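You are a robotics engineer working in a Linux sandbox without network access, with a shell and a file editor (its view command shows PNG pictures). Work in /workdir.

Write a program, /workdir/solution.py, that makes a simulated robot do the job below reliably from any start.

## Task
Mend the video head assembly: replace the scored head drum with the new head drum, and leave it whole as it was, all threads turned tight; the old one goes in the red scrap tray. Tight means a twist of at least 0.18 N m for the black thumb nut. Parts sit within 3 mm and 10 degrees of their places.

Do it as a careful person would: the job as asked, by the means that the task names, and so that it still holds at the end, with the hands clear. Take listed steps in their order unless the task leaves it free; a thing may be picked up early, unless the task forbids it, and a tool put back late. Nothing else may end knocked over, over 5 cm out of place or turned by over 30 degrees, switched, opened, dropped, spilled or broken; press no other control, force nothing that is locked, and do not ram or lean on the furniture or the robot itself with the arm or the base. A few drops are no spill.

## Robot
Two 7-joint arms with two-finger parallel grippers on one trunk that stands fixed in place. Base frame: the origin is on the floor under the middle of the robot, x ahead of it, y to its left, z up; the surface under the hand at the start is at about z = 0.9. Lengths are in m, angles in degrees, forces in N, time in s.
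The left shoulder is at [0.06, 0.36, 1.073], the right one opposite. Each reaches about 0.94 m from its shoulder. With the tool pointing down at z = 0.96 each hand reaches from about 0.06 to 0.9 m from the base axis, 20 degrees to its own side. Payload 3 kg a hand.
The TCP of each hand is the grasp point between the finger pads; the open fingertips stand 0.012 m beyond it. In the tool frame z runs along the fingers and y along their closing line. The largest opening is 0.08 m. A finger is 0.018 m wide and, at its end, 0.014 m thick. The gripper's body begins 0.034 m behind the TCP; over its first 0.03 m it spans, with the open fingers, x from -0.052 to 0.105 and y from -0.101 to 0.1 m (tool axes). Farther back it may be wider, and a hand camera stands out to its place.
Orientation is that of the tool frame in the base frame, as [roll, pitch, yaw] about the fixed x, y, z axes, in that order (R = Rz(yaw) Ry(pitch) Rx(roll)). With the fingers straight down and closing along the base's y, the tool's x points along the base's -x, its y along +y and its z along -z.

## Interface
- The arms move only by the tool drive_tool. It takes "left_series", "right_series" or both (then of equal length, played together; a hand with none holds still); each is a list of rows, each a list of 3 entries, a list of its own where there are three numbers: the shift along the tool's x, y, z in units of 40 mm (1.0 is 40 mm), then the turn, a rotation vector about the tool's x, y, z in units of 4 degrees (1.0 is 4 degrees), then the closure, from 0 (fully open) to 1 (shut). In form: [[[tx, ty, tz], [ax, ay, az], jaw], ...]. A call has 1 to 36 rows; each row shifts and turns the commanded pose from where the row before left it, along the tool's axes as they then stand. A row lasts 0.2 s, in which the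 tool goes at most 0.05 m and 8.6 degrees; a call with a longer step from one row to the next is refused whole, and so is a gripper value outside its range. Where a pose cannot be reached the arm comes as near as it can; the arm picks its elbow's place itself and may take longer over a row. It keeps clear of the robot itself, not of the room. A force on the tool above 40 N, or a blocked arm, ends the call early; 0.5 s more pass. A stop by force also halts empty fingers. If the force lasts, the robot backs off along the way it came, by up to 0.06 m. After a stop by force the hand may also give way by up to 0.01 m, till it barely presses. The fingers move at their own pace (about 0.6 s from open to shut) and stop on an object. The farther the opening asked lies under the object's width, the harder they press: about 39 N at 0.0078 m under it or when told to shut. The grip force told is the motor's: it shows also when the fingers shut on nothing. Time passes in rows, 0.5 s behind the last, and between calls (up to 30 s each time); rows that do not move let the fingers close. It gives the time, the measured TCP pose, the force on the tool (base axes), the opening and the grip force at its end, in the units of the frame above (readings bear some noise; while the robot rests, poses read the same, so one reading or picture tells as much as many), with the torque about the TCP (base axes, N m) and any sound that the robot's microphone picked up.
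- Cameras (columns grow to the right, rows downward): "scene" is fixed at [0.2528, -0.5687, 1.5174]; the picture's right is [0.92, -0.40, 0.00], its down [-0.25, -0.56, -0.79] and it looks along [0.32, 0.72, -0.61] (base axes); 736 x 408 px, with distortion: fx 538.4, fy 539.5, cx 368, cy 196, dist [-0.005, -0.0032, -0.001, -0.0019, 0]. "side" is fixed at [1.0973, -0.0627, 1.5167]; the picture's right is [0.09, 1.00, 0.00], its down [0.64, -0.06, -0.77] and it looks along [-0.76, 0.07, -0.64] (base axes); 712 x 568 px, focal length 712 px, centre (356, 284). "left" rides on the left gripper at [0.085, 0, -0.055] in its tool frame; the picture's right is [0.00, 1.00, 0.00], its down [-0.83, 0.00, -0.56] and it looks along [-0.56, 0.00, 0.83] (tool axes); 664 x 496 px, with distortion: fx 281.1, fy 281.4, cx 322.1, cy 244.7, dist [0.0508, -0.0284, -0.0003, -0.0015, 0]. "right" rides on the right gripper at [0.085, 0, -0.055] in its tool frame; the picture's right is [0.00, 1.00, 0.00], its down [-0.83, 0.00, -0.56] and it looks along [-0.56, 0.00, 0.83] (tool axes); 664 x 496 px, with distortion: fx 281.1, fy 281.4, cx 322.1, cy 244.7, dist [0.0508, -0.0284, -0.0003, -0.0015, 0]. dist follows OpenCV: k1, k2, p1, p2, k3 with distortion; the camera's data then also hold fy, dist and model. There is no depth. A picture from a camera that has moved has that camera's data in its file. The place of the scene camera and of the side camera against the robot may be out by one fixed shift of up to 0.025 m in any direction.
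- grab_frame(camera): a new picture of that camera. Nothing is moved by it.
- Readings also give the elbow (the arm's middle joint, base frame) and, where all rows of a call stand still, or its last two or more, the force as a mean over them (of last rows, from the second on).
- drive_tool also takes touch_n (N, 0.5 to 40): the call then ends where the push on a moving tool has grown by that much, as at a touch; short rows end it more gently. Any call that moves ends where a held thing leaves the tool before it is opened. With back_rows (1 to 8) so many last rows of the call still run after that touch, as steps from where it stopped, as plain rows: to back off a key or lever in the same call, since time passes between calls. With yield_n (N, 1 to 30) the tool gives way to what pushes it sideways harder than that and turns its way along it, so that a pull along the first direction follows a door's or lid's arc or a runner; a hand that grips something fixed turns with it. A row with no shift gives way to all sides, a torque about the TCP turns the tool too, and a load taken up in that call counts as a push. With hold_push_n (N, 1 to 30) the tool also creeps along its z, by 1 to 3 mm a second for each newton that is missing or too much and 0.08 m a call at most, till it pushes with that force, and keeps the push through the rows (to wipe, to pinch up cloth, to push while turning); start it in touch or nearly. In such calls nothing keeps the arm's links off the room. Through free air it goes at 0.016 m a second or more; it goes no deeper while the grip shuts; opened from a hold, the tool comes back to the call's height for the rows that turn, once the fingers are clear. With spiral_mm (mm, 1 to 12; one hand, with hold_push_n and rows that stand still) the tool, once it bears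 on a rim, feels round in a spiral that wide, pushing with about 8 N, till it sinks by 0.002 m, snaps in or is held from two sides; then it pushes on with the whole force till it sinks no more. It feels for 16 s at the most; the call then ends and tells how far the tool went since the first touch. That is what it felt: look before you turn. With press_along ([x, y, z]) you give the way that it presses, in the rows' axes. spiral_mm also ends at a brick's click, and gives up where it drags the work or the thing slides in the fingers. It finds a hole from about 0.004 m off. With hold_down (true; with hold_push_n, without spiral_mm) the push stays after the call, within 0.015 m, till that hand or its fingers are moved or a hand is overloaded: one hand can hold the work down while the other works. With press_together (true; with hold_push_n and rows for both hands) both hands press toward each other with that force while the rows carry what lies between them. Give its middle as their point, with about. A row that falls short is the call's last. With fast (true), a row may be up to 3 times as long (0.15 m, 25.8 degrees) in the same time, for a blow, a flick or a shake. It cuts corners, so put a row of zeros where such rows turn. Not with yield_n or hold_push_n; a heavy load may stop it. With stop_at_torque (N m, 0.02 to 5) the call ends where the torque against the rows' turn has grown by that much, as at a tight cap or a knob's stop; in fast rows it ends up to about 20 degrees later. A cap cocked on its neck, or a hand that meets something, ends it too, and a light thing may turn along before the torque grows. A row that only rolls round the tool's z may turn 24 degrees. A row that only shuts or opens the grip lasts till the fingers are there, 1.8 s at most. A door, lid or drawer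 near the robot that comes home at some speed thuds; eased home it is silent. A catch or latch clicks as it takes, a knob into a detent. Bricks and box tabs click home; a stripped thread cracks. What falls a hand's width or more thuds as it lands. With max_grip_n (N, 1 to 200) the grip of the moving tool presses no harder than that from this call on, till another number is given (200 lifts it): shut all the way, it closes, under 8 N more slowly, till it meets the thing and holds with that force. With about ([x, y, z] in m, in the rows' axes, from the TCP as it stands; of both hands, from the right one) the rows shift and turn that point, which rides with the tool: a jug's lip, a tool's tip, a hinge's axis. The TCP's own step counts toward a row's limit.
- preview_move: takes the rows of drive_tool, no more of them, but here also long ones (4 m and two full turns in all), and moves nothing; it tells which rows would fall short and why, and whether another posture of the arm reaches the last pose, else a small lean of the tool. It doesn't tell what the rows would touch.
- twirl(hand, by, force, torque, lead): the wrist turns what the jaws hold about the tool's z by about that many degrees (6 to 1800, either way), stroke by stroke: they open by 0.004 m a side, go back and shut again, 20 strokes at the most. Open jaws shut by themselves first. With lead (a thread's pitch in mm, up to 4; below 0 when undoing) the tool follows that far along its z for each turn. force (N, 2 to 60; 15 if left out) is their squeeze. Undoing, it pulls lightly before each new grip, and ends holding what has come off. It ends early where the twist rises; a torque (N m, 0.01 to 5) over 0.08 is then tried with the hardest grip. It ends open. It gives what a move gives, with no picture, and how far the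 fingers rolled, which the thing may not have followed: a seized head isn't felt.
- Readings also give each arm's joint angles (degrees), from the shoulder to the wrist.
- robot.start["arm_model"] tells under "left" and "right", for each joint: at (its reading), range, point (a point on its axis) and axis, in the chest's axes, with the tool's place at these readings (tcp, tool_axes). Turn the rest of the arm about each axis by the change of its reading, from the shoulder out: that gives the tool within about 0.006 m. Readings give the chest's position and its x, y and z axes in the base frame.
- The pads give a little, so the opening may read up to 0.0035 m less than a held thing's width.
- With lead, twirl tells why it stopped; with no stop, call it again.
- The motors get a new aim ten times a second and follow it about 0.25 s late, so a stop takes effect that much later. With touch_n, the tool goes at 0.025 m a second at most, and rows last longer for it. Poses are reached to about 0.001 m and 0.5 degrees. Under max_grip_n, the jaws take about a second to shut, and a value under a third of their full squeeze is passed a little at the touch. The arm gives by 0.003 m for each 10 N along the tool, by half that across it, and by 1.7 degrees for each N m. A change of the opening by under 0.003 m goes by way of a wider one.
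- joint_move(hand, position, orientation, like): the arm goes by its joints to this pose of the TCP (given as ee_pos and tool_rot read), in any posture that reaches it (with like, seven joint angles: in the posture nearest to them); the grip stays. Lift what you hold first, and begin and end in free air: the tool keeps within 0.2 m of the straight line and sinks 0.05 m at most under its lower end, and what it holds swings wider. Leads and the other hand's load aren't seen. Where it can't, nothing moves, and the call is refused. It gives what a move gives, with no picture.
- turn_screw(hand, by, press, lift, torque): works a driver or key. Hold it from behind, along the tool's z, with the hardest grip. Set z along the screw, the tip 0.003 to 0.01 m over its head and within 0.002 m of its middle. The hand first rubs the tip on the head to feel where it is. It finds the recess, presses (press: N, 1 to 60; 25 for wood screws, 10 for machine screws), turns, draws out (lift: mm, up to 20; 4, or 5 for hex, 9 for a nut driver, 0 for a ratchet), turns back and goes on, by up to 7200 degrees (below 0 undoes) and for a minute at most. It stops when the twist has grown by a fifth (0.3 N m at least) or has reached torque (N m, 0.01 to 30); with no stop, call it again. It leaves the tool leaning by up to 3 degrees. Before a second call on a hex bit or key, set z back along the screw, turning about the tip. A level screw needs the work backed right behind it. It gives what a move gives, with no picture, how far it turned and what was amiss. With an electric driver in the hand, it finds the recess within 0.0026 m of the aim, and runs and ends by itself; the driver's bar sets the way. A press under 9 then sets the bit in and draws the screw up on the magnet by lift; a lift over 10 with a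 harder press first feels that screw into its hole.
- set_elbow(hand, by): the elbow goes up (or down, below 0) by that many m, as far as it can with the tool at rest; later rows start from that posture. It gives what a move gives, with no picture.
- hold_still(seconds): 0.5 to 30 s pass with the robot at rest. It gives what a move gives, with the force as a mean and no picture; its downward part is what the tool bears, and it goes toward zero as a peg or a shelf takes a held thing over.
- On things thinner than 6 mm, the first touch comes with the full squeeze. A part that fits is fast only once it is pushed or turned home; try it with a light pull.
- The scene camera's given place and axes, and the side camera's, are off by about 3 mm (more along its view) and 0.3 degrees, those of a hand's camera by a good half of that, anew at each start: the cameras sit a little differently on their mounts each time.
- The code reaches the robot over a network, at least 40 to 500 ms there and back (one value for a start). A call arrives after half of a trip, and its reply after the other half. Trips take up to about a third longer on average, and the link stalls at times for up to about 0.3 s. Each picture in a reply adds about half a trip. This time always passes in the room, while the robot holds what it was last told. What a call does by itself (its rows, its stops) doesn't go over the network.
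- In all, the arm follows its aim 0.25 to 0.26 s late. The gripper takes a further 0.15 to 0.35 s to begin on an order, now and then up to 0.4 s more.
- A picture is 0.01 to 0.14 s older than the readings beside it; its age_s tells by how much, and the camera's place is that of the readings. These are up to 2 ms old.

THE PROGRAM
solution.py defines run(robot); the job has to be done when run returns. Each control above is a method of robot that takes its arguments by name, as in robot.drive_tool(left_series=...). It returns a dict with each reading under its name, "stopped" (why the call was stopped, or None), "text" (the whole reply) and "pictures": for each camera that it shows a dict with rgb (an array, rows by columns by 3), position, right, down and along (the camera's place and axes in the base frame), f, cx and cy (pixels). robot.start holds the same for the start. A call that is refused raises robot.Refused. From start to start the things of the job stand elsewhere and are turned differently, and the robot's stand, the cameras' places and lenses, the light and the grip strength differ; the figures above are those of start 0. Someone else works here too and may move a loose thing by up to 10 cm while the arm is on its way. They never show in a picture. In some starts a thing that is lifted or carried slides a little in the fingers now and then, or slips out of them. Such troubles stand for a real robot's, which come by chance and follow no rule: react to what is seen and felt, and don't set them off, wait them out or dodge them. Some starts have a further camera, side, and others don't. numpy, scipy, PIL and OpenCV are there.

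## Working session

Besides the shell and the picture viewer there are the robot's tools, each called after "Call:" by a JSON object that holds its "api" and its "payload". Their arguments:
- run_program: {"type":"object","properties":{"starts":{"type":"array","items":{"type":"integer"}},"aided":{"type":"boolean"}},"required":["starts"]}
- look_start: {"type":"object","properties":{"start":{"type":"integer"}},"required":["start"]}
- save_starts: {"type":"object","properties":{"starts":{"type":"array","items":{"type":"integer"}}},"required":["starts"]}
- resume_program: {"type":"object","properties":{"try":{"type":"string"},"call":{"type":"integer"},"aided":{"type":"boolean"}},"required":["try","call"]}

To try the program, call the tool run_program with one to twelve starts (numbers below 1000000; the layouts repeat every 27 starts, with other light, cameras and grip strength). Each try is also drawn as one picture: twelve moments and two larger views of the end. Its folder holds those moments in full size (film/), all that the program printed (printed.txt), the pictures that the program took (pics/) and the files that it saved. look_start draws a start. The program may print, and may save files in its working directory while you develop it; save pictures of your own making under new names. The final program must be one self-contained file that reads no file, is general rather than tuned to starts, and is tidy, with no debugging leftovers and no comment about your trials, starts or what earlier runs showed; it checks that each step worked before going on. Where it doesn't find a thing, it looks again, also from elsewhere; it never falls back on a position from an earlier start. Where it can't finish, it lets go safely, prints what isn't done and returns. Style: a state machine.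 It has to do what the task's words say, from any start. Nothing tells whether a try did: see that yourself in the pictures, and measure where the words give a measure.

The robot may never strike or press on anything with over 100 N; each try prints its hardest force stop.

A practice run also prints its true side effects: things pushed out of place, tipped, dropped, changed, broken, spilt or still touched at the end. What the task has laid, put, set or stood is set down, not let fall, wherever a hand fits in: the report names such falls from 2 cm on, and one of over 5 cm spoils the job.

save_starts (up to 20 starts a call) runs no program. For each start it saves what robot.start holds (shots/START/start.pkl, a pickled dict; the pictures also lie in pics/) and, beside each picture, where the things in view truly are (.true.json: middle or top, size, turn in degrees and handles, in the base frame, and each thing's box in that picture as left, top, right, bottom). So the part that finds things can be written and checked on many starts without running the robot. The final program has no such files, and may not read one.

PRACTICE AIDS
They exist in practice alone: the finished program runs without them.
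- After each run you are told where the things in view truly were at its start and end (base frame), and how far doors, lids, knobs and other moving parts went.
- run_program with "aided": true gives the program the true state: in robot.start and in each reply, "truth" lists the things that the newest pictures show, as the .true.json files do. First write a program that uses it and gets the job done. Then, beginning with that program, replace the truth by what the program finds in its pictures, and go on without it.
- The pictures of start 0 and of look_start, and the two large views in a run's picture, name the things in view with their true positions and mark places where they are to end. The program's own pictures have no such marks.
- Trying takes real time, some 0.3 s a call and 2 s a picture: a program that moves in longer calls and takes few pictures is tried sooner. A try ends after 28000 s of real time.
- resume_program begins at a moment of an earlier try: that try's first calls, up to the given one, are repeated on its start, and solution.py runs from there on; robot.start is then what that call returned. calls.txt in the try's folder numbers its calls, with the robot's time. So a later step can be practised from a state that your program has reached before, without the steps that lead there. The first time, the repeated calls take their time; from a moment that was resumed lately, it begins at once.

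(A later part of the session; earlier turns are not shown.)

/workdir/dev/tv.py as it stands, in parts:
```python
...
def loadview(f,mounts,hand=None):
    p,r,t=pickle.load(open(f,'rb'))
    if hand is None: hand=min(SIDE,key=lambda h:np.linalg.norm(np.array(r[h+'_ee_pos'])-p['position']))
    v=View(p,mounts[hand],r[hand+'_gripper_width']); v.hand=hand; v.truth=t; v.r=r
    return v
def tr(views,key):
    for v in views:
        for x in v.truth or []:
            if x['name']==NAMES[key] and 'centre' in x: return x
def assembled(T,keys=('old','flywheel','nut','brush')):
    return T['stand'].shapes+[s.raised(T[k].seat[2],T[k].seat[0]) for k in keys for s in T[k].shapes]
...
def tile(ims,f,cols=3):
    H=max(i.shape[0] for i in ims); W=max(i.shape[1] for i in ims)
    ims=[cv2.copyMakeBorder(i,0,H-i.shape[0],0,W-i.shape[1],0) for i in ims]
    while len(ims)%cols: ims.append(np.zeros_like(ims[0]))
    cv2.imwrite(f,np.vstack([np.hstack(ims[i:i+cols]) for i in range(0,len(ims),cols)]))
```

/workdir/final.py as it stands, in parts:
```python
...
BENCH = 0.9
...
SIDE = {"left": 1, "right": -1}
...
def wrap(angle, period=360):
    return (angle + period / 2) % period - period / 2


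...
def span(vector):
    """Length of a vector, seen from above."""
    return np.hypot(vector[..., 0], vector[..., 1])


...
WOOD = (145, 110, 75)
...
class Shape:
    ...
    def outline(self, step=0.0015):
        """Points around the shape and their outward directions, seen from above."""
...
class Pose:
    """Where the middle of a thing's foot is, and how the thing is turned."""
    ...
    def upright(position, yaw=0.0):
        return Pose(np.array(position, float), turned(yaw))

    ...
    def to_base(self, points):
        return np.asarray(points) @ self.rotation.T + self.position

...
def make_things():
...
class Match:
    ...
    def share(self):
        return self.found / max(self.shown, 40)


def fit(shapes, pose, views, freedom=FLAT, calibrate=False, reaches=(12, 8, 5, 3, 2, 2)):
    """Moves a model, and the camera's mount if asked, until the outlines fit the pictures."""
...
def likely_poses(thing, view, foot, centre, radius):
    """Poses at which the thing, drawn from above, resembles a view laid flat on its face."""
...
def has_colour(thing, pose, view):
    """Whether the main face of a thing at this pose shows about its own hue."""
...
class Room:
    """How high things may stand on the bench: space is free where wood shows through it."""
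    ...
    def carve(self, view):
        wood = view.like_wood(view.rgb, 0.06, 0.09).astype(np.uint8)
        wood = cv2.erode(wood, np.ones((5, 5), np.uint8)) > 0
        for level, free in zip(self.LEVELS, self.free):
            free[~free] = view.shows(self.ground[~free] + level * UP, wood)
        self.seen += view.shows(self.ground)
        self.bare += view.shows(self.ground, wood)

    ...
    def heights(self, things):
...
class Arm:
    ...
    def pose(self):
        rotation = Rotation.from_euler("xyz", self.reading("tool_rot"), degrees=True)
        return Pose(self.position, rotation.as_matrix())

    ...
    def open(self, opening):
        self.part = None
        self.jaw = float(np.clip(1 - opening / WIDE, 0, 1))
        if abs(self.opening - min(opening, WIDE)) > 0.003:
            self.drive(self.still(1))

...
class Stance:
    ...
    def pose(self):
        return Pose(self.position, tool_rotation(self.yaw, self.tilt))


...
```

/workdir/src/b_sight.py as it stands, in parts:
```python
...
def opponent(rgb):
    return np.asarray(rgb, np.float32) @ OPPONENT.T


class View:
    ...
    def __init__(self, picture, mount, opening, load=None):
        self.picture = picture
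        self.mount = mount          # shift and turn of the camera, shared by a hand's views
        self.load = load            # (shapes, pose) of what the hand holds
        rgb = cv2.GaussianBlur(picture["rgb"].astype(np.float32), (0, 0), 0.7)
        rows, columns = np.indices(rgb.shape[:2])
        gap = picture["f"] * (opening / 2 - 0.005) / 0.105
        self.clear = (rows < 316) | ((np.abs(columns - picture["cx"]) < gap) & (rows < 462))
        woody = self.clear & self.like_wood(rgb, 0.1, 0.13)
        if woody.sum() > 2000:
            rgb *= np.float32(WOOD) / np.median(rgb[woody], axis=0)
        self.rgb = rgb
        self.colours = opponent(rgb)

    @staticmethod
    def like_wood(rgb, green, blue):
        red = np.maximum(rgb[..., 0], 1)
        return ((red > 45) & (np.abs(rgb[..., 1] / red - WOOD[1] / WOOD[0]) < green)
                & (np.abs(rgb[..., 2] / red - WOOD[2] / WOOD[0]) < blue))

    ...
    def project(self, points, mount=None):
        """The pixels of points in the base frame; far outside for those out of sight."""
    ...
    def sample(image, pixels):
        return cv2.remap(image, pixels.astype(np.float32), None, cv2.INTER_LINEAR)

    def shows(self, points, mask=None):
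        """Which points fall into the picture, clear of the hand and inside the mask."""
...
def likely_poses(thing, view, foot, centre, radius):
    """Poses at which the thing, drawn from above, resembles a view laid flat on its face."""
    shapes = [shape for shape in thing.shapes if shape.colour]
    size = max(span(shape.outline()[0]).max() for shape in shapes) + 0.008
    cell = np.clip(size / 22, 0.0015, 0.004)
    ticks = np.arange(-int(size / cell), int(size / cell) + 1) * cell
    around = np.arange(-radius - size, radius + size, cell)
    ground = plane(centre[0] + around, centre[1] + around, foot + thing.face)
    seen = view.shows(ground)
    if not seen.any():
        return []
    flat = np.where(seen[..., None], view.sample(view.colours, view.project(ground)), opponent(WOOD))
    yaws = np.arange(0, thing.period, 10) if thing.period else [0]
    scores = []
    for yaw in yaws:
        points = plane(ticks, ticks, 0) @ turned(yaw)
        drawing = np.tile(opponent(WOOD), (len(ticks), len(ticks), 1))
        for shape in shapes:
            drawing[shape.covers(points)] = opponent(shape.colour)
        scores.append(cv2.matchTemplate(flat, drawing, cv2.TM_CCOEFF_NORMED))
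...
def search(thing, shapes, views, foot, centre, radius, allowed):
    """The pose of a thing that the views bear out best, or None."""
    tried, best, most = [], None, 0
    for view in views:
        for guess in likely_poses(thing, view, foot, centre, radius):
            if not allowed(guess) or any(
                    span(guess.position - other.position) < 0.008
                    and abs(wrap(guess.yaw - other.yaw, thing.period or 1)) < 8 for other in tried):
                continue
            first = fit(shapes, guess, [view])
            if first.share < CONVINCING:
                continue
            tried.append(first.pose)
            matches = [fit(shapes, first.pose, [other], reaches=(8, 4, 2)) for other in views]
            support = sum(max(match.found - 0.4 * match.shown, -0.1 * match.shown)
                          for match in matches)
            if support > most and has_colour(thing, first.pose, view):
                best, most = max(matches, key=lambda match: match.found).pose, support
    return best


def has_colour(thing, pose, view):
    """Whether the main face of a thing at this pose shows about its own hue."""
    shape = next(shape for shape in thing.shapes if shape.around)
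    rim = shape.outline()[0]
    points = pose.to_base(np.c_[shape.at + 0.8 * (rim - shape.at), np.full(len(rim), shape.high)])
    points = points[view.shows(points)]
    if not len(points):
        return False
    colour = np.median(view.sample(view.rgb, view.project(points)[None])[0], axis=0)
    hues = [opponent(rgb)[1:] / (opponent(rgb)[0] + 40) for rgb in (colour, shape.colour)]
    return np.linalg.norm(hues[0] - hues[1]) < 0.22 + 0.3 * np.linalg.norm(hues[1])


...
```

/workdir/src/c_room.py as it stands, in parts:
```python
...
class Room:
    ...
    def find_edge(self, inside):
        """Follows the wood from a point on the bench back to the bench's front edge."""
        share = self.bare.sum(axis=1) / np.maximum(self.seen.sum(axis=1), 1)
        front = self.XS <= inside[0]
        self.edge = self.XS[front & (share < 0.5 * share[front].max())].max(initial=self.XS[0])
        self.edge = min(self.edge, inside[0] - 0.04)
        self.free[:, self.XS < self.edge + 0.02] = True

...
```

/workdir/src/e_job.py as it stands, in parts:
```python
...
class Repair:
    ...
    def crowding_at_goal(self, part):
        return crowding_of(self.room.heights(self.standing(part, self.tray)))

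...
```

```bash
    def stances_for(self, hold, foot, headings):
        """Positions, yaws and tilts of the tool that stand a held part upright at a point."""
        up = hold.rotation[:, 2]
        tilt = np.degrees(np.arctan2(-up[0], -up[2]))
        ahead = heading(tool_rotation(0, tilt) @ hold.rotation[:, 0])
        yaws = np.asarray(headings, float) - ahead
        tilts = np.full(len(yaws), tilt)
        return foot - tool_rotation(yaws, tilts) @ hold.position, yaws, tilts

    def delivery(self, part, arm, hold, crowding=None):
        """The best stance that brings a part held in this way to its goal, or None."""
        if self.goal == "tray":
            foot, hover = self.tray.pose.position + TRAY_FLOOR * UP, HOVER
            level = heading(tool_rotation(0) @ hold.rotation[:, 0])
            headings = self.tray.pose.yaw + level + np.arange(-495, 496, 90)
        else:
            foot, hover = self.seat(part).position, SPINDLE_TOP - part.seat[2] + 0.005
            step = 360 if part in (self.new, self.brush) else 10
            headings = self.stand.pose.yaw + np.arange(-360, 361, step)
        positions, yaws, tilts = self.stances_for(hold, foot, headings)
        cost = self.rank(arm, positions, yaws, tilts, hand_points(self.clearance(part)),
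                         crowding or self.crowding_at_goal(part), hover)
        order = cost + 0.002 * np.abs(yaws - arm.yaw)
        best = order.argmin()
        if cost[best] > (np.inf if self.goal == "tray" else 8) or not np.isfinite(cost[best]):
            return None
        return Stance(arm, positions[best], yaws[best], tilts[best], cost[best])

    def deliverable(self):
        stance = self.delivery(self.part, self.arm, self.arm.hold)
        if stance is None or abs(stance.yaw - self.arm.yaw) > 25:
            raise Setback(f"the {self.part.name} needs another approach")
        return stance

    def parking(self):
        """The stance that sets the held part down at the best free spot."""
        arm, part = self.arm, self.arm.part
        heights = self.room.heights(self.standing())
        spots = self.room.ground[::4, ::4].reshape(-1, 3)
        space = [Room.at(cv2.distanceTransform(np.uint8(heights <= level), cv2.DIST_L2, 5), spots)
                 * Room.CELL for level in (0, 0.04)]
        target = self.tray if self.goal == "tray" else self.stand
        taker = self.nearest_arm(target.pose.position)
        far = np.maximum(span(spots - taker.shoulder), span(spots - arm.shoulder))
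        cost = (30 * np.maximum(0.07 + part.width / 2 - space[0], 0)
                + 15 * np.maximum(0.12 - space[1], 0) + 60 * np.maximum(far - 0.75, 0)
                + 20 * np.maximum(self.room.edge + 0.08 - spots[:, 0], 0)
                + 3 * span(spots - target.pose.position))
        cost[(space[0] < part.width / 2 + 0.01) | (spots[:, 0] < self.room.edge + 0.04)] = np.inf
        crowding = crowding_of(heights)
        points = np.vstack([hand_points(self.clearance(part)), arm.hold.to_base(underside(part))])
        stances = []
        for k in np.argsort(cost)[:40]:
            positions, yaws, tilts = self.stances_for(
                arm.hold, spots[k], part.pose.yaw + np.arange(-360, 361, 15))
            total = (cost[k] + self.rank(arm, positions, yaws, tilts, points, crowding, HOVER)
                     + 0.004 * np.abs(yaws - arm.yaw))
            best = total.argmin()
            stances.append(Stance(arm, positions[best], yaws[best], tilts[best], total[best]))
        best = min(stances, key=lambda stance: stance.cost)
        if not np.isfinite(best.cost):
            raise Unfinished(f"there is no room for the {part.name}")
        return best

    # Moving

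    def use(self, arm):
        """Makes an arm the working one, with the other out of its way."""
        for other in self.arms:
            if other is not arm:
                self.rest(other)
        self.arm, arm.resting = arm, False
        return arm

    def rest(self, arm):
        if not arm.resting:
            arm.rise(BENCH + 0.17, step=0.03)
            arm.move(np.array([0.42, 0.45 * arm.side, 1.2]), 0, 0)
            arm.resting = True

    def travel(self, stance, hover=0.0):
        """Goes to a point over a stance, as low over everything on the way as is safe."""
        arm = stance.arm
        start = np.r_[arm.position, arm.yaw, arm.tilt]
        end = np.r_[stance.position + hover * UP, stance.yaw, stance.tilt]
        count = int(max(span(end - start) / 0.02, span(end[3:] - start[3:]) / ROW_TURN)) + 2
        way = np.linspace(start, end, count)
        points = hand_points(arm.opening)
        if arm.part:
            points = np.vstack([points, arm.hold.to_base(underside(arm.part))])
        points = points @ tool_rotation(way[:, 3], way[:, 4]).transpose(0, 2, 1)
        roof = Room.widened(self.room.heights(self.standing()), 0.028, 0.018)
        needed = BENCH + np.max(Room.at(roof, points + way[:, None, :3]) - points[..., 2], axis=1)
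        needed = np.maximum(needed, BENCH + GRASP + HOVER)
        needed[[0, -1]] = np.maximum(needed[[0, -1]], way[[0, -1], 2])
        needed = np.maximum(needed, np.maximum(np.r_[needed[1:], 0], np.r_[0, needed[:-1]]))
        way[:, 2] = np.minimum(np.maximum.accumulate(needed),
                               np.maximum.accumulate(needed[::-1])[::-1])
        way[:, 2] = np.maximum(way[:, 2], min(start[2], end[2]))
        arm.rise(way[0, 2], step=0.03)
        poses = [(arm.within_reach(pose[:3], *pose[3:]), *pose[3:]) for pose in way[1:]]
        if arm.drive(arm.rows(poses)):
            raise Setback(f"the {arm.name} hand met something on its way")
        goal = arm.within_reach(end[:3], stance.yaw, stance.tilt)
        if np.linalg.norm(arm.position - goal) > 0.004:
            arm.move(goal, stance.yaw, stance.tilt, step=0.02)

    # Handling

    def seize(self, part, landmark):
        """Closes the fingers on a part, guided by fresh views of the landmark."""
        stance = self.grasp_for(part)
        arm = self.use(stance.arm)
        if not arm.calibrated:
            arm.open(WIDE)
            self.calibrate(landmark)
            return self.seize(part, landmark)
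        arm.open(self.clearance(part))
        self.travel(stance, max(HOVER, BENCH + 0.135 - stance.position[2])
                    if landmark is self.stand else HOVER)
        before = part.pose
        self.locate(landmark, self.look())
        turn = wrap(part.pose.yaw - before.yaw) if part in (self.brush, self.new) else 0
        if abs(turn) > 12:
            raise Setback(f"the {part.name} has turned")
        stance = replace(stance, position=part.pose.position + GRASP * UP, yaw=stance.yaw + turn)
        self.approach(stance)
        if landmark is part:
            try:
                self.locate(part, self.look())
            except Setback:
                arm.rise(stance.position[2] + HOVER)
                raise
        arm.settle(part.pose.position + GRASP * UP, stance.yaw, stance.tilt)
        arm.shut()
        if abs(arm.opening - part.width + 0.001) > 0.004:
            arm.open(self.clearance(part))
            arm.rise(stance.position[2] + HOVER)
            raise Setback(f"the fingers did not close on the {part.name}")
        self.note_hold(part)
        return arm

    def note_hold(self, part):
        arm = self.arm
        arm.part, arm.hold, part.place = part, part.pose.relative(arm.pose), "hand"
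        arm.hold.position[1] = 0

    def approach(self, stance):
        """Comes straight down to a stance, ready to stop at a touch."""
        arm = stance.arm
        above = np.r_[stance.position[:2], min(arm.position[2], stance.position[2] + 0.035)]
        arm.move(arm.within_reach(above, stance.yaw, stance.tilt), stance.yaw, stance.tilt, step=0.015)
        if arm.move(stance.position, stance.yaw, stance.tilt, step=0.005, touch_n=5):
            self.shunned.append(stance)
            arm.rise(stance.position[2] + HOVER)
            raise Setback(f"the {arm.name} hand met something on its way down")

    def set_down(self, stance, level, place):
        """Lowers the held part until it bears on what is at this level, and lets go."""
        arm, part = self.arm, self.arm.part
        arm.settle(np.r_[stance.position[:2], arm.position[2]], stance.yaw, stance.tilt, 0.002)
        touched = arm.move(stance.position + 0.008 * UP, step=0.005, touch_n=4)
        touched = touched or arm.move(stance.position - 0.008 * UP, step=0.002, touch_n=3)
        if not touched or part.pose.position[2] > level + 0.012:
            self.shunned.append(stance)
            arm.rise(stance.position[2] + HOVER)
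            raise Setback(f"the {part.name} does not come to rest there")
        part.pose = Pose.upright(np.r_[part.pose.position[:2], level], part.pose.yaw)
        self.let_go(place)

    def let_go(self, place):
        arm, part = self.arm, self.part
        arm.open(part.width + 0.012)
        part.place = place
        if place == "stand":
            part.pose = self.seat(part)
        arm.rise(BENCH + 0.135 if place == "stand" else arm.position[2] + HOVER, step=0.012)

    def thread_on(self, stance, entry):
        """Lowers the held part over its spindle or post, feeling for the hole if need be."""
        arm, part = self.arm, self.part

        def gap():
            return arm.position[2] - stance.position[2]

        arm.settle(stance.position + (entry + 0.004) * UP, stance.yaw, stance.tilt)
        arm.move(stance.position + (entry - 0.006) * UP, step=0.002, touch_n=3)
        if gap() > entry - 0.003:
            arm.press(8 if part is self.brush else 5, spiral_mm=min(4 + 2 * self.setbacks, 8))
        if gap() > entry - 0.003:
            raise Setback(f"the {part.name} does not find its hole")
        if part is self.nut:
            arm.press(4, arm.still(5))
            return
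        if gap() > 0.002:
            arm.move(np.r_[arm.position[:2], stance.position[2] - 0.002], step=0.003, touch_n=4)
        arm.press(10 if part is self.brush else 5, arm.still(6))
        for turn in (8, -8, 16, -16, 24, -24) if part is self.new else ():
            if gap() > 0.003:
                rows = arm.rows([(arm.position, arm.yaw + (stance.yaw + turn - arm.yaw) * k / 8,
                                  arm.tilt) for k in range(1, 9)])
                arm.press(4, rows, stop_at_torque=0.1)
        if gap() > 0.003:
            raise Setback(f"the {part.name} does not go down to its seat")

    def twirl(self, by, **options):
        arm = self.arm
        arm.part = None
        stopped = arm.call("twirl", hand=arm.name, by=by, lead=float(np.sign(by) * PITCH), **options)
        arm.jaw = 1 - arm.opening / WIDE
        return stopped or ""

    def unscrew(self):
        """Turns the nut until it is off its thread and in the fingers."""
        arm, nut = self.arm, self.nut
        hold, nut.place = arm.hold, "stand"
        for attempt in range(6):
            if "come off" in self.twirl(-1080, force=20):
                arm.shut()
                arm.part, nut.place = nut, "hand"
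                arm.hold = Pose(np.array([0, 0, hold.position[2]]), hold.rotation)
                return
        self.let_go("stand")
        raise Setback("the thumb nut does not come off its thread")

    def screw_on(self):
        """Turns the nut down until the twist has risen to what is asked."""
        self.nut.place = "stand"
        for attempt in range(6):
            if "torque" in self.twirl(1080, force=20, torque=TWIST):
                return
        raise Unfinished("the thumb nut does not get tight")


def replace_load(view):
    import copy
    view = copy.copy(view)
    view.load = None
    view.clear = view.clear | (np.abs(np.arange(view.clear.shape[1]) - 322) < 78) & (np.arange(view.clear.shape[0]) < 460)[:, None]
    return view


def run(robot):
    Repair(robot).run()
E
cat > dev/debug.py <<'E'


# DEBUG
import pickle as _pk, time as _tm, traceback as _tb
np.set_printoptions(precision=1,suppress=True,linewidth=200)
_L=open('log.txt','w'); _S=dict(n=0,job=None)
_N={'stand':'video head stand','scrap tray':'red scrap tray','new drum':'new head drum','scored drum':'scored head drum','flywheel':'brass flywheel disc','thumb nut':'black thumb nut','brush arm':'orange brush arm'}
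def _log(*a):
    print(*a,file=_L,flush=True)
class _Spy:
    def __init__(s,r): s.r=r; s.start=r.start; s.Refused=r.Refused; s.truth=None
    def __getattr__(s,name):
        def f(**kw):
            r=getattr(s.r,name)(**kw); _S['n']+=1
            if name=='grab_frame':
                s.truth=r.get('truth'); j=_S['job']; h=kw['camera']; p=dict(r['pictures'][h]); p['rgb']=cv2.imencode('.png',p['rgb'])[1]
                a=[a for a in j.arms if a.name==h][0]
                _pk.dump((p,{k:v for k,v in a.readings.items() if k not in('pictures','truth','arm_model')},s.truth,a.mount.copy(),{t.name:(t.place,t.pose and (t.pose.position,t.pose.rotation)) for t in j.things}),open(f"k_{_S['n']:03d}{h[0]}.pkl",'wb'))
                _log(f"  {_S['n']} look {h}")
                return r
            h='left' if 'left_series' in kw or kw.get('hand')=='left' else 'right'
            if name=='hold_still': h=_S['job'].arm.name
            extra=[l[:140] for l in r['text'].split('\n') if l and not l.startswith(('left_','right_','time_s','chest','left joints allow','right joints allow','stops so far','truth'))]
            o={k:(len(v) if 'series' in k else v) for k,v in kw.items() if k!='hand'}
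            _log(f"  {_S['n']} t={r.get('time_s')} {name[:5]} {' '.join(f'{k[:5]}={v}' for k,v in o.items())} p={r[h+'_ee_pos']} r={r[h+'_tool_rot']} F={r[h+'_wrist_force']} w={r[h+'_gripper_width']}",' | '.join(extra))
            return r
        return f
def _diff(j,t,pose=None):
    pose=pose or t.pose
    for x in j.robot.truth or []:
        if x['name']==_N[t.name] and 'centre' in x and 'tilt' in x:
            c={'stand':[-0.003,0,0.046],'brush arm':[0.0235,0,0.01],'scrap tray':[0,0,0.012],'thumb nut':[0,0,0.007]}.get(t.name,[0,0,t.height/2])
            return f"err={(pose.to_base(c)-x['centre'])*1000} yaw={wrap(pose.yaw-x['yaw'],t.period or 360):.1f} lean={pose.lean:.1f}/{x['tilt']}"
    return 'no truth'
def _wrap(name,after=None):
    f=getattr(Repair,name)
    def g(s,*a,**k):
        t0=_tm.process_time()
        if not after: _log(f"== {name} {s.part.name if s.steps else ''}")
        try: r=f(s,*a,**k)
        except Exception as e:
            _log(f"  !! {name}: {type(e).__name__} {e}")
            if not isinstance(e,(Setback,Unfinished)): _log(_tb.format_exc())
            raise
        if after: after(s,r,*a)
        return r
    setattr(Repair,name,g)
for _n in 'survey find take_off pick_up park scrap install inspect give_up'.split(): _wrap(_n)
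_fit=fit
def fit(*a,**k):
    m=_fit(*a,**k); _S['m']=m; return m
_wrap('locate',lambda s,r,t,v:_log(f"  LOC {t.name} {_S['m'].share:.2f}/{_S['m'].shown} {_diff(s,t)}"))
_wrap('calibrate',lambda s,r,t:_log(f"  CAL {_S['m'].share:.2f} {s.arm.mount[:3]*1000} {_diff(s,t)} edge={s.room.edge:.3f}"))
_wrap('check_hold',lambda s,r,v:_log(f"  HOLD {s.arm.part.name} believed {_diff(s,s.arm.part)} seen {_S['m'].share:.2f}/{_S['m'].shown} {_diff(s,s.arm.part,_S['m'].pose)}"))
_wrap('sits_on_stand',lambda s,r,t,v:_log(f"  SITS {t.name} {r} {_S['m'].share:.2f}/{_S['m'].shown} {_diff(s,t,_S['m'].pose)}"))
_st=lambda tag:(lambda s,r,*a:_log(f"  {tag} {r.arm.name} {r.position*1000} yaw={r.yaw:.0f} tilt={r.tilt:.0f} cost={r.cost:.2f}"))
_wrap('grasp_for',_st('GRASP')); _wrap('parking',_st('SPOT')); _wrap('deliverable',_st('GOAL'))
def run(robot):
    j=_S['job']=Repair(_Spy(robot)); j.run(); _log('cpu',_tm.process_time())
E
cat > build.sh <<'E'
cd /workdir; cat src/a_things.py src/b_sight.py src/c_room.py src/d_arm.py src/e_job.py > final.py
if [ "$1" = final ]; then cp final.py solution.py; else cat final.py dev/debug.py $2 > solution.py; fi
E
sh build.sh
cat > dev/t3.py <<'E'
exec(open('dev/tv.py').read()); exec(open('final.py').read())
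class Fake:
    Refused=KeyError
for s in (1,4,6,26):
    M={h:np.zeros(6) for h in SIDE}
    V=[loadview(f'runs/013_start{s}/x_s{k}{h}.pkl',M) for k in (0,1) for h in 'lr']
    f=Fake(); f.start=V[-1].r; j=Repair(f); it=iter([V[:2],V[2:]])
    def lwb(*a):
        vs=next(it)
        for v in vs: j.room.carve(v)
        return vs
    j.look_with_both=lwb; t0=time.time(); j.survey(); print(s,'survey',round(time.time()-t0,1),'edge',j.room.edge)
    for k,t in (('stand',j.stand),('tray',j.tray),('new',j.new)):
        x=tr(V,k); print('  ',k,(t.pose.position-x['centre'])[:2]*1000,round(wrap(t.pose.yaw-x['yaw'],t.period or 360),1))
    for fn in sorted(glob.glob(f'runs/013_start{s}/x_c*.pkl')): j.room.carve(loadview(fn,M))
    while j.steps:
        p=j.part; t0=time.time(); g=j.grasp_for(p); a=j.arm=g.arm
        a.readings.update({a.name+'_ee_pos':g.position,a.name+'_tool_rot':Rotation.from_matrix(g.pose.rotation).as_euler('xyz',degrees=True),a.name+'_joint angles':[0]*6+[a.side*(g.yaw-a.bearing(g.position))]})
        j.note_hold(p); d=j.delivery(p,a,a.hold) if j.goal!='bench' else None; e=d or j.parking()
        p.pose=e.pose.carrying(a.hold); p.place=j.goal if d else 'bench'; a.part=None
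        print(f'   {p.name:12s} {a.name} yaw {g.yaw:.0f} tilt {g.tilt} cost {g.cost:.2f} -> {p.place} {e.position*1000} yaw {e.yaw:.0f} cost {e.cost:.2f}  {time.time()-t0:.1f}s')
        if p is j.new and p.place=='stand' or p is j.old and p.place=='tray':pass
        if p is j.flywheel and p.place=='bench': H=j.room.heights(j.standing())
        if p.place==j.goal: j.steps.pop(0)
    globals().setdefault('ims',[]).append(cv2.applyColorMap(cv2.resize(np.uint8(np.sqrt(H/0.11)*255)[::-1,::-1],None,fx=2.3,fy=2.3,interpolation=0),cv2.COLORMAP_TURBO))
tile(ims,'v/a.png',2)
E
python3 dev/t3.py
```

```text
1 survey 21.0 edge 0.7266388932648709
   stand [ 1.6 -3.5] -0.1
   tray [ 1.4 -4.1] 0.0
   new [ 2.9 -2.7] 1.3
   brush arm    left yaw -103 tilt 0 cost 1.32 -> bench [780.  352.  915.5] yaw -133 cost 1.45  0.2s
   thumb nut    left yaw -93 tilt 0 cost 0.92 -> bench [780.  448.  915.5] yaw -108 cost 1.78  0.2s
   flywheel     left yaw -93 tilt 0 cost 0.88 -> bench [796.  304.  915.5] yaw -33 cost 3.52  0.3s
   scored drum  left yaw -83 tilt 0 cost 0.54 -> tray [704.4 -63.1 919.5] yaw -41 cost 0.00  0.1s
   new drum     left yaw -45 tilt 15 cost 2.20 -> stand [766.6 107.5 965.5] yaw -133 cost 2.91  0.1s
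   flywheel     left yaw -33 tilt 0 cost 0.02 -> stand [766.6 107.5 981.5] yaw -73 cost 0.86  0.2s
   thumb nut    left yaw -28 tilt 0 cost 0.01 -> stand [766.6 107.5 993.5] yaw -93 cost 0.90  0.2s
   brush arm    left yaw -133 tilt 0 cost 0.21 -> stand [778.4 158.2 996.5] yaw -103 cost 0.32  0.1sTraceback (most recent call last):
  File "/workdir/dev/t3.py", line 12, in <module>
    j.look_with_both=lwb; t0=time.time(); j.survey(); print(s,'survey',round(time.time()-t0,1),'edge',j.room.edge)
                                          ~~~~~~~~^^
  File "<string>", line 795, in survey
  File "/workdir/dev/t3.py", line 9, in lwb
    vs=next(it)
StopIteration
```

```bash
cd /workdir; cat > dev/t4.py <<'E'
exec(open('dev/tv.py').read()); exec(open('final.py').read())
ims=[]
for s in (1,4,6,26):
    T=make_things(); M={h:np.zeros(6) for h in SIDE}
    V=[loadview(f'runs/013_start{s}/x_s{k}{h}.pkl',M) for k in (0,1) for h in 'lr']
    r=Room()
    for v in V: r.carve(v)
    H=r.heights([]); share=r.bare.sum(1)/np.maximum(r.seen.sum(1),1)
    a=cv2.applyColorMap(np.uint8(np.sqrt(H/0.11)*255)[::-1,::-1],cv2.COLORMAP_TURBO); b=cv2.cvtColor(np.uint8(255*r.bare/np.maximum(r.seen,1))[::-1,::-1],cv2.COLOR_GRAY2BGR)
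    ims+=[cv2.resize(x,None,fx=2,fy=2,interpolation=0) for x in (a,b)]
    print(s,(share[40:130:3]*100).round())
    if s!=4: continue
    for key in ('stand','new','tray'):
        th=T[key]; t=tr(V,key); sh=assembled(T) if key=='stand' else th.shapes
        for i,v in enumerate(V):
            t0=time.time(); L=likely_poses(th,v,BENCH,(0.7,0),0.45); t1=time.time()-t0
            for p in L:
                m=fit(sh,p,[v]); q=m.pose
                if m.share>0.4 or span(q.position-t['centre'])<0.02: print(key,i,f'{t1:.1f}s',(q.position-t['centre'])[:2]*1000,round(wrap(q.yaw-t['yaw'])),m.found,m.shown,has_colour(th,q,v))
tile(ims,'v/a.png',2)
E
python3 dev/t4.py
```

```text
1 [  0.   0.   0.   0.   0.   0.   0.   0.   0.   0.   1.  61. 100. 100.  90.  84.  77.  67.  67.  67.  65.  59.  52.  50.  50.  51.  57.  61.  61.  59.]
4 [50. 50. 50. 50. 50. 50. 47. 46. 44. 38. 22.  0.  0.  0. 34. 74. 75. 75. 71. 57. 53. 52. 52. 44. 41. 39. 38. 37. 38. 39.]
stand 0 2.7s [  -8.2 -335.2] 88 88 147 True
stand 1 2.8s [-2.1  0.7] 0 446 457 False
stand 1 2.8s [-2.9  6.5] -180 226 321 False
stand 2 3.1s [-3.3  0.7] 1 546 702 False
stand 3 3.0s [-1.3  0.7] 1 612 691 False
new 0 1.1s [-5.4  0.5] 138 122 155 True
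new 2 0.8s [-4.8  0.5] 138 155 155 True
new 2 0.8s [ -45.8 -288.9] 138 30 69 False
new 2 0.8s [182.7  92.2] 138 63 155 False
new 3 0.8s [-2.6  0.1] 138 155 155 True
tray 0 0.8s [-2.4  0.2] 180 67 157 True
tray 1 0.7s [-2.   1.1] 90 197 260 True
tray 2 0.7s [8.3 1.5] 90 105 260 True
tray 3 0.7s [ 7.9 -0.4] 90 172 260 True
6 [  0.   0.   0.   0.   0.   0.   0.   0.   0.   0.  46.  74. 100.  97.  82.  79.  79.  80.  74.  78.  78.  78.  69.  60.  60.  59.  60.  61.  65.  69.]
26 [ 0.  0.  0. 94. 90. 79. 68. 67. 66. 66. 64. 65. 65. 65. 75. 86. 88. 81. 79. 79. 79. 79. 84. 90. 85. 83. 83. 78. 45. 38.]
```

View /workdir/v/a.png

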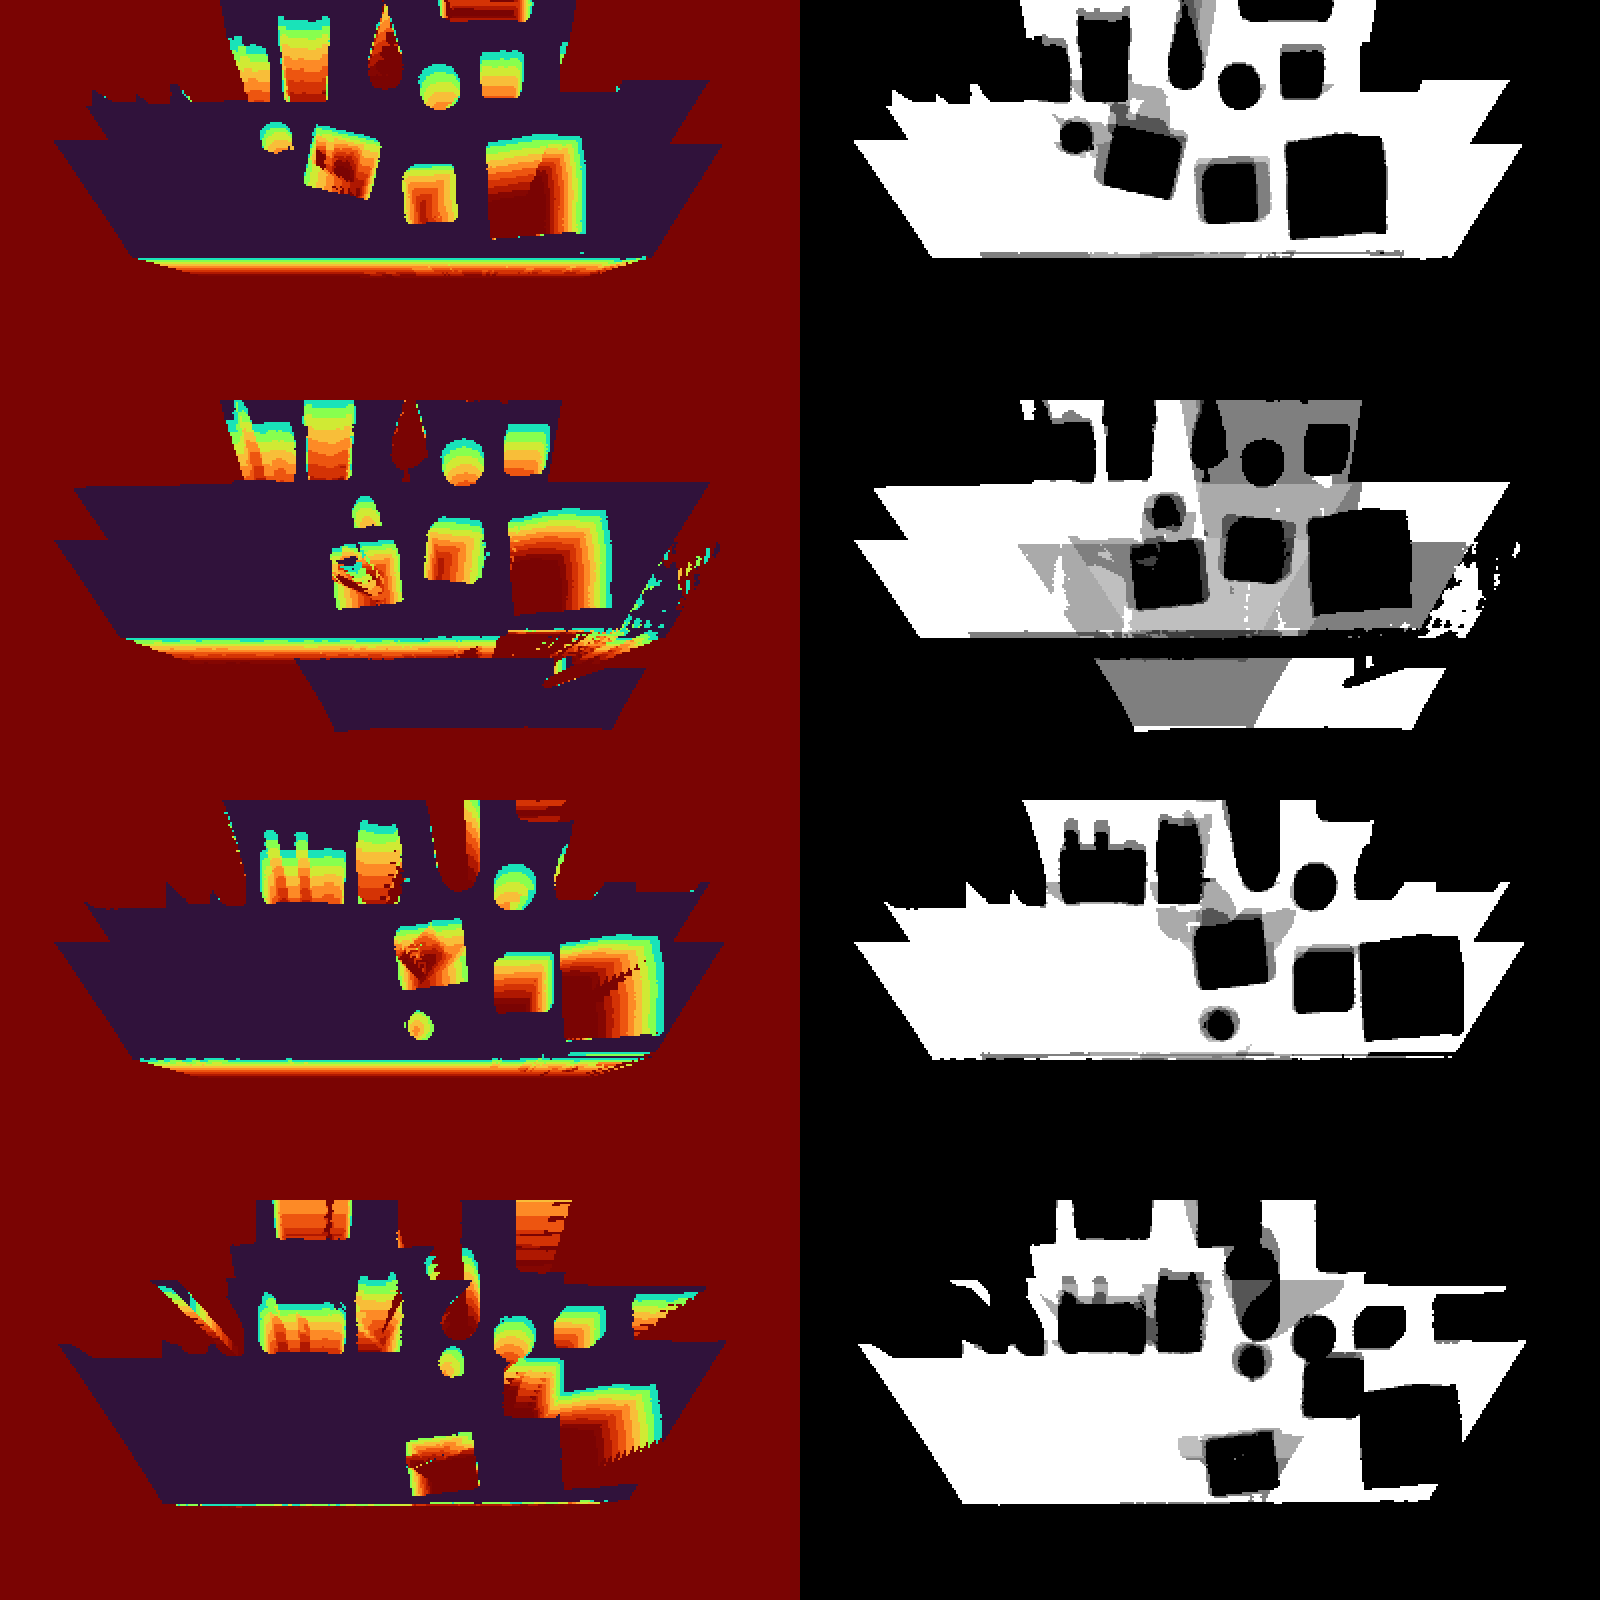

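```bash
cd /workdir; python3 - <<'E'
s=open('src/b_sight.py').read()
s=s.replace('''        woody = self.clear & self.like_wood(rgb, 0.1, 0.13)
        if woody.sum() > 2000:
            rgb *= np.float32(WOOD) / np.median(rgb[woody], axis=0)
        self.rgb = rgb
        self.colours = opponent(rgb)
''','''        self.rgb = rgb * self.balance(rgb[self.clear & self.like_wood(rgb, 0.1, 0.14)])
        self.colours = opponent(self.rgb)

    @staticmethod
    def balance(beige):
        """Gains that give the wood its usual colour. The floor is beige too, but paler."""
        if len(beige) < 3000:
            return 1
        paleness = beige[:, 2] / beige[:, 0]
        counts, bounds = np.histogram(paleness, np.arange(0.36, 0.68, 0.01))
        counts = np.convolve(counts, np.ones(5), "same")
        first = bounds[np.argmax(counts > min(0.4 * counts.max(), 15000))]
        wood = beige[(paleness > first - 0.02) & (paleness < first + 0.07)]
        return np.float32(WOOD) / np.median(wood, axis=0)
''')
s=s.replace('''    if not seen.any():
        return []
    flat =''','''    rows, columns = (np.flatnonzero(seen.any(axis=axis)) for axis in (1, 0))
    if min(len(rows), len(columns)) < 3:
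        return []
    crop = tuple(slice(max(index[0] - len(ticks), 0), index[-1] + len(ticks))
                 for index in (rows, columns))
    ground, seen = ground[crop], seen[crop]
    flat =''')
open('src/b_sight.py','w').write(s)
s=open('src/c_room.py').read()
s=s.replace("share < 0.5 * share[front].max()","share < 0.25 * share[front].max()")
open('src/c_room.py','w').write(s)
E
sh build.sh; cat > dev/t5.py <<'E'
exec(open('dev/tv.py').read()); exec(open('final.py').read())
np.set_printoptions(precision=2)
for s in (1,4,6,26):
    T=make_things(); M={h:np.zeros(6) for h in SIDE}
    V=[loadview(f'runs/013_start{s}/x_s{k}{h}.pkl',M) for k in (0,1) for h in 'lr']
    print(s,[np.median(v.rgb[100:300]/np.maximum(v.picture['rgb'][100:300],1),axis=(0,1)) for v in V])
    for key in ('stand','new','tray'):
        th=T[key]; t=tr(V,key); pose=Pose.upright([*t['centre'][:2],BENCH],t['yaw']); out=[]
        for view in V:
            shape = next(shape for shape in th.shapes if shape.around); rim = shape.outline()[0]
            points = pose.to_base(np.c_[shape.at + 0.8 * (rim - shape.at), np.full(len(rim), shape.high)]); points = points[view.shows(points)]
            if len(points): out.append((np.median(view.sample(view.rgb, view.project(points)[None])[0], axis=0).round(),bool(has_colour(th,pose,view))))
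        print('  ',key,out)
E
python3 dev/t5.py
```

```text
1 [array([1.05, 1.05, 1.07], dtype=float32), array([0.82, 0.82, 0.82], dtype=float32), array([0.93, 0.92, 0.93], dtype=float32), array([0.9 , 0.9 , 0.91], dtype=float32)]
   stand [(array([66., 62., 69.], dtype=float32), False), (array([90., 81., 74.], dtype=float32), False), (array([55., 53., 54.], dtype=float32), False), (array([62., 58., 57.], dtype=float32), False)]
   new [(array([45., 86., 48.], dtype=float32), True), (array([58., 90., 55.], dtype=float32), True), (array([43., 82., 47.], dtype=float32), True), (array([67., 59., 48.], dtype=float32), False)]
   tray [(array([107.,  31.,  27.], dtype=float32), True), (array([117.,  34.,  30.], dtype=float32), True), (array([97., 32., 29.], dtype=float32), True), (array([106.,  35.,  31.], dtype=float32), True)]
4 [array([1.02, 1.  , 1.07], dtype=float32), array([1.11, 1.15, 1.25], dtype=float32), array([1.  , 0.98, 1.05], dtype=float32), array([1.1 , 1.14, 1.23], dtype=float32)]
   stand [(array([62., 62., 66.], dtype=float32), False), (array([83., 66., 72.], dtype=float32), False), (array([91., 67., 58.], dtype=float32), False), (array([66., 66., 72.], dtype=float32), False)]
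   new [(array([57., 86., 47.], dtype=float32), True), (array([40., 82., 46.], dtype=float32), True), (array([49., 90., 50.], dtype=float32), True)]
   tray [(array([97., 25., 21.], dtype=float32), True), (array([117.,  30.,  24.], dtype=float32), True), (array([99., 30., 26.], dtype=float32), True), (array([109.,  30.,  25.], dtype=float32), True)]
6 [array([1.09, 1.05, 1.03], dtype=float32), array([0.95, 0.94, 0.94], dtype=float32), array([0.91, 0.88, 0.85], dtype=float32), array([0.95, 0.94, 0.93], dtype=float32)]
   stand [(array([147., 136., 128.], dtype=float32), False), (array([79., 73., 79.], dtype=float32), False), (array([92., 71., 63.], dtype=float32), False), (array([61., 72., 79.], dtype=float32), True)]
   new [(array([48., 95., 54.], dtype=float32), True), (array([52., 99., 58.], dtype=float32), True), (array([ 66., 108.,  67.], dtype=float32), True), (array([ 61., 108.,  64.], dtype=float32), True)]
   tray [(array([132.,  43.,  39.], dtype=float32), True), (array([117.,  34.,  29.], dtype=float32), True), (array([102.,  31.,  27.], dtype=float32), True)]
26 [array([0.93, 0.95, 0.97], dtype=float32), array([1.02, 1.06, 1.08], dtype=float32), array([1.04, 1.07, 1.1 ], dtype=float32), array([1.07, 1.12, 1.15], dtype=float32)]
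   stand [(array([64., 70., 75.], dtype=float32), True), (array([78., 76., 80.], dtype=float32), False), (array([72., 84., 90.], dtype=float32), True), (array([74., 82., 88.], dtype=float32), True)]
   new [(array([44., 90., 50.], dtype=float32), True), (array([45., 96., 52.], dtype=float32), True), (array([46., 98., 55.], dtype=float32), True), (array([ 51., 106.,  59.], dtype=float32), True)]
   tray [(array([112.,  41.,  39.], dtype=float32), True), (array([101.,  27.,  23.], dtype=float32), True), (array([89., 25., 21.], dtype=float32), True)]
```

```bash
cd /workdir; sed -i 's/^GREEN = .*/GREEN = (48, 95, 53)/; s/^RED = .*/RED = (112, 32, 28)/; s/^TEAL = .*/TEAL = (54, 73, 82)/' src/a_things.py
python3 - <<'E'
s=open('src/b_sight.py').read()
s=s.replace("if support > most and has_colour(thing, first.pose, view):","if support > most and (not thing.seat or has_colour(thing, first.pose, view)):")
s=s.replace("Whether the main face of a thing at","Whether the top of a part at")
open('src/b_sight.py','w').write(s)
s=open('src/e_job.py').read()
s=s.replace('''                         crowding or self.crowding_at_goal(part), hover)
''','''                         crowding or self.crowding_at_goal(part), hover)
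        cost += 0.4 * np.abs(tilts) * (self.goal == "stand" and part is not self.brush)
''')
open('src/e_job.py','w').write(s)
E
sh build.sh; python3 dev/t3.py
```

```text
1 survey 12.2 edge 0.5800000000000003
   stand [ 1.3 -2.5] 0.3
   tray [ 1.4 -3.8] -0.2
   new [ 2.9 -2.7] 1.3
   brush arm    left yaw -103 tilt 0 cost 1.54 -> bench [668.  240.  915.5] yaw -103 cost 0.49  0.2s
   thumb nut    left yaw -93 tilt 0 cost 0.94 -> bench [732.  320.  915.5] yaw -93 cost 0.64  0.2s
   flywheel     left yaw -93 tilt 0 cost 0.86 -> bench [668.  400.  915.5] yaw -93 cost 0.93  0.2s
   scored drum  left yaw -93 tilt 0 cost 0.48 -> tray [704.4 -62.8 919.5] yaw -131 cost 0.00  0.2s
   new drum     left yaw 25 tilt 0 cost 0.30 -> stand [766.3 108.5 965.5] yaw -63 cost 0.48  0.2s
   flywheel     left yaw 27 tilt 0 cost 0.00 -> stand [766.3 108.5 981.5] yaw 57 cost 0.92  0.8s
   thumb nut    left yaw 27 tilt 0 cost 0.00 -> stand [766.3 108.5 993.5] yaw 47 cost 0.96  0.3s
   brush arm    left yaw -103 tilt 0 cost 0.26 -> stand [777.8 159.2 996.5] yaw -103 cost 0.54  0.1s
4 survey 11.5 edge 0.6200000000000003
   stand [-4.5  0.7] 0.6
   tray [-2.1  1.4] -0.1
   new [-4.8  0.5] 3.6
   brush arm    left yaw -83 tilt 0 cost 1.46 -> bench [796.  224.  915.5] yaw -83 cost 0.52  0.2s
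   thumb nut    left yaw -83 tilt 0 cost 1.04 -> bench [700.  240.  915.5] yaw -83 cost 0.55  0.2s
   flywheel     left yaw -63 tilt 0 cost 0.90 -> bench [764.  320.  915.5] yaw -63 cost 0.79  0.3s
   scored drum  right yaw 57 tilt 10 cost 2.44 -> tray [ 785.9 -106.6  919.5] yaw 39 cost 1.00  0.4s
   new drum     left yaw -184 tilt -25 cost 3.50 -> bench [716.  432.  915.5] yaw -154 cost 3.74  0.3s
   new drum     left yaw -124 tilt 0 cost 0.12 -> stand [739.5  60.7 965.5] yaw -103 cost 0.52  0.2s
   flywheel     left yaw -123 tilt 0 cost 0.00 -> stand [739.5  60.7 981.5] yaw -113 cost 0.88  0.8s
   thumb nut    left yaw -123 tilt 0 cost 0.00 -> stand [739.5  60.7 993.5] yaw -123 cost 1.04  0.3s
   brush arm    left yaw -83 tilt 0 cost 0.08 -> stand [733.5 112.3 996.5] yaw -83 cost 0.46  0.1s
6 survey 12.0 edge 0.5760000000000003
   stand [-2.  -0.7] -0.0
   tray [-2.4 -1.5] 0.0
   new [-2.1  1.2] 3.5
   brush arm    left yaw -83 tilt 20 cost 3.56 -> bench [668.   64.  915.5] yaw -83 cost 2.55  0.2s
   thumb nut    right yaw 67 tilt 0 cost 3.01 -> bench [ 652.  -128.   915.5] yaw 67 cost 1.16  0.2s
   flywheel     right yaw 67 tilt 5 cost 1.36 -> bench [620.  144.  915.5] yaw 67 cost 2.56  0.3s
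   scored drum  right yaw 107 tilt 20 cost 3.14 -> tray [ 724.6 -244.5  919.5] yaw -45 cost 2.50  0.3s
   new drum     right yaw 40 tilt 0 cost 0.13 -> stand [781.  -67.7 965.5] yaw 137 cost 1.65  0.4s
   flywheel     right yaw 37 tilt 0 cost 0.01 -> stand [781.  -67.7 981.5] yaw 77 cost 1.93  1.2s
   thumb nut    right yaw 37 tilt 0 cost 0.00 -> stand [781.  -67.7 993.5] yaw 67 cost 2.01  0.3s
   brush arm    right yaw 97 tilt 5 cost 0.62 -> stand [774.7 -16.1 996.5] yaw 97 cost 2.75  0.1sTraceback (most recent call last):
  File "/workdir/dev/t3.py", line 12, in <module>
    j.look_with_both=lwb; t0=time.time(); j.survey(); print(s,'survey',round(time.time()-t0,1),'edge',j.room.edge)
                                          ~~~~~~~~^^
  File "<string>", line 808, in survey
  File "/workdir/dev/t3.py", line 9, in lwb
    vs=next(it)
StopIteration
```

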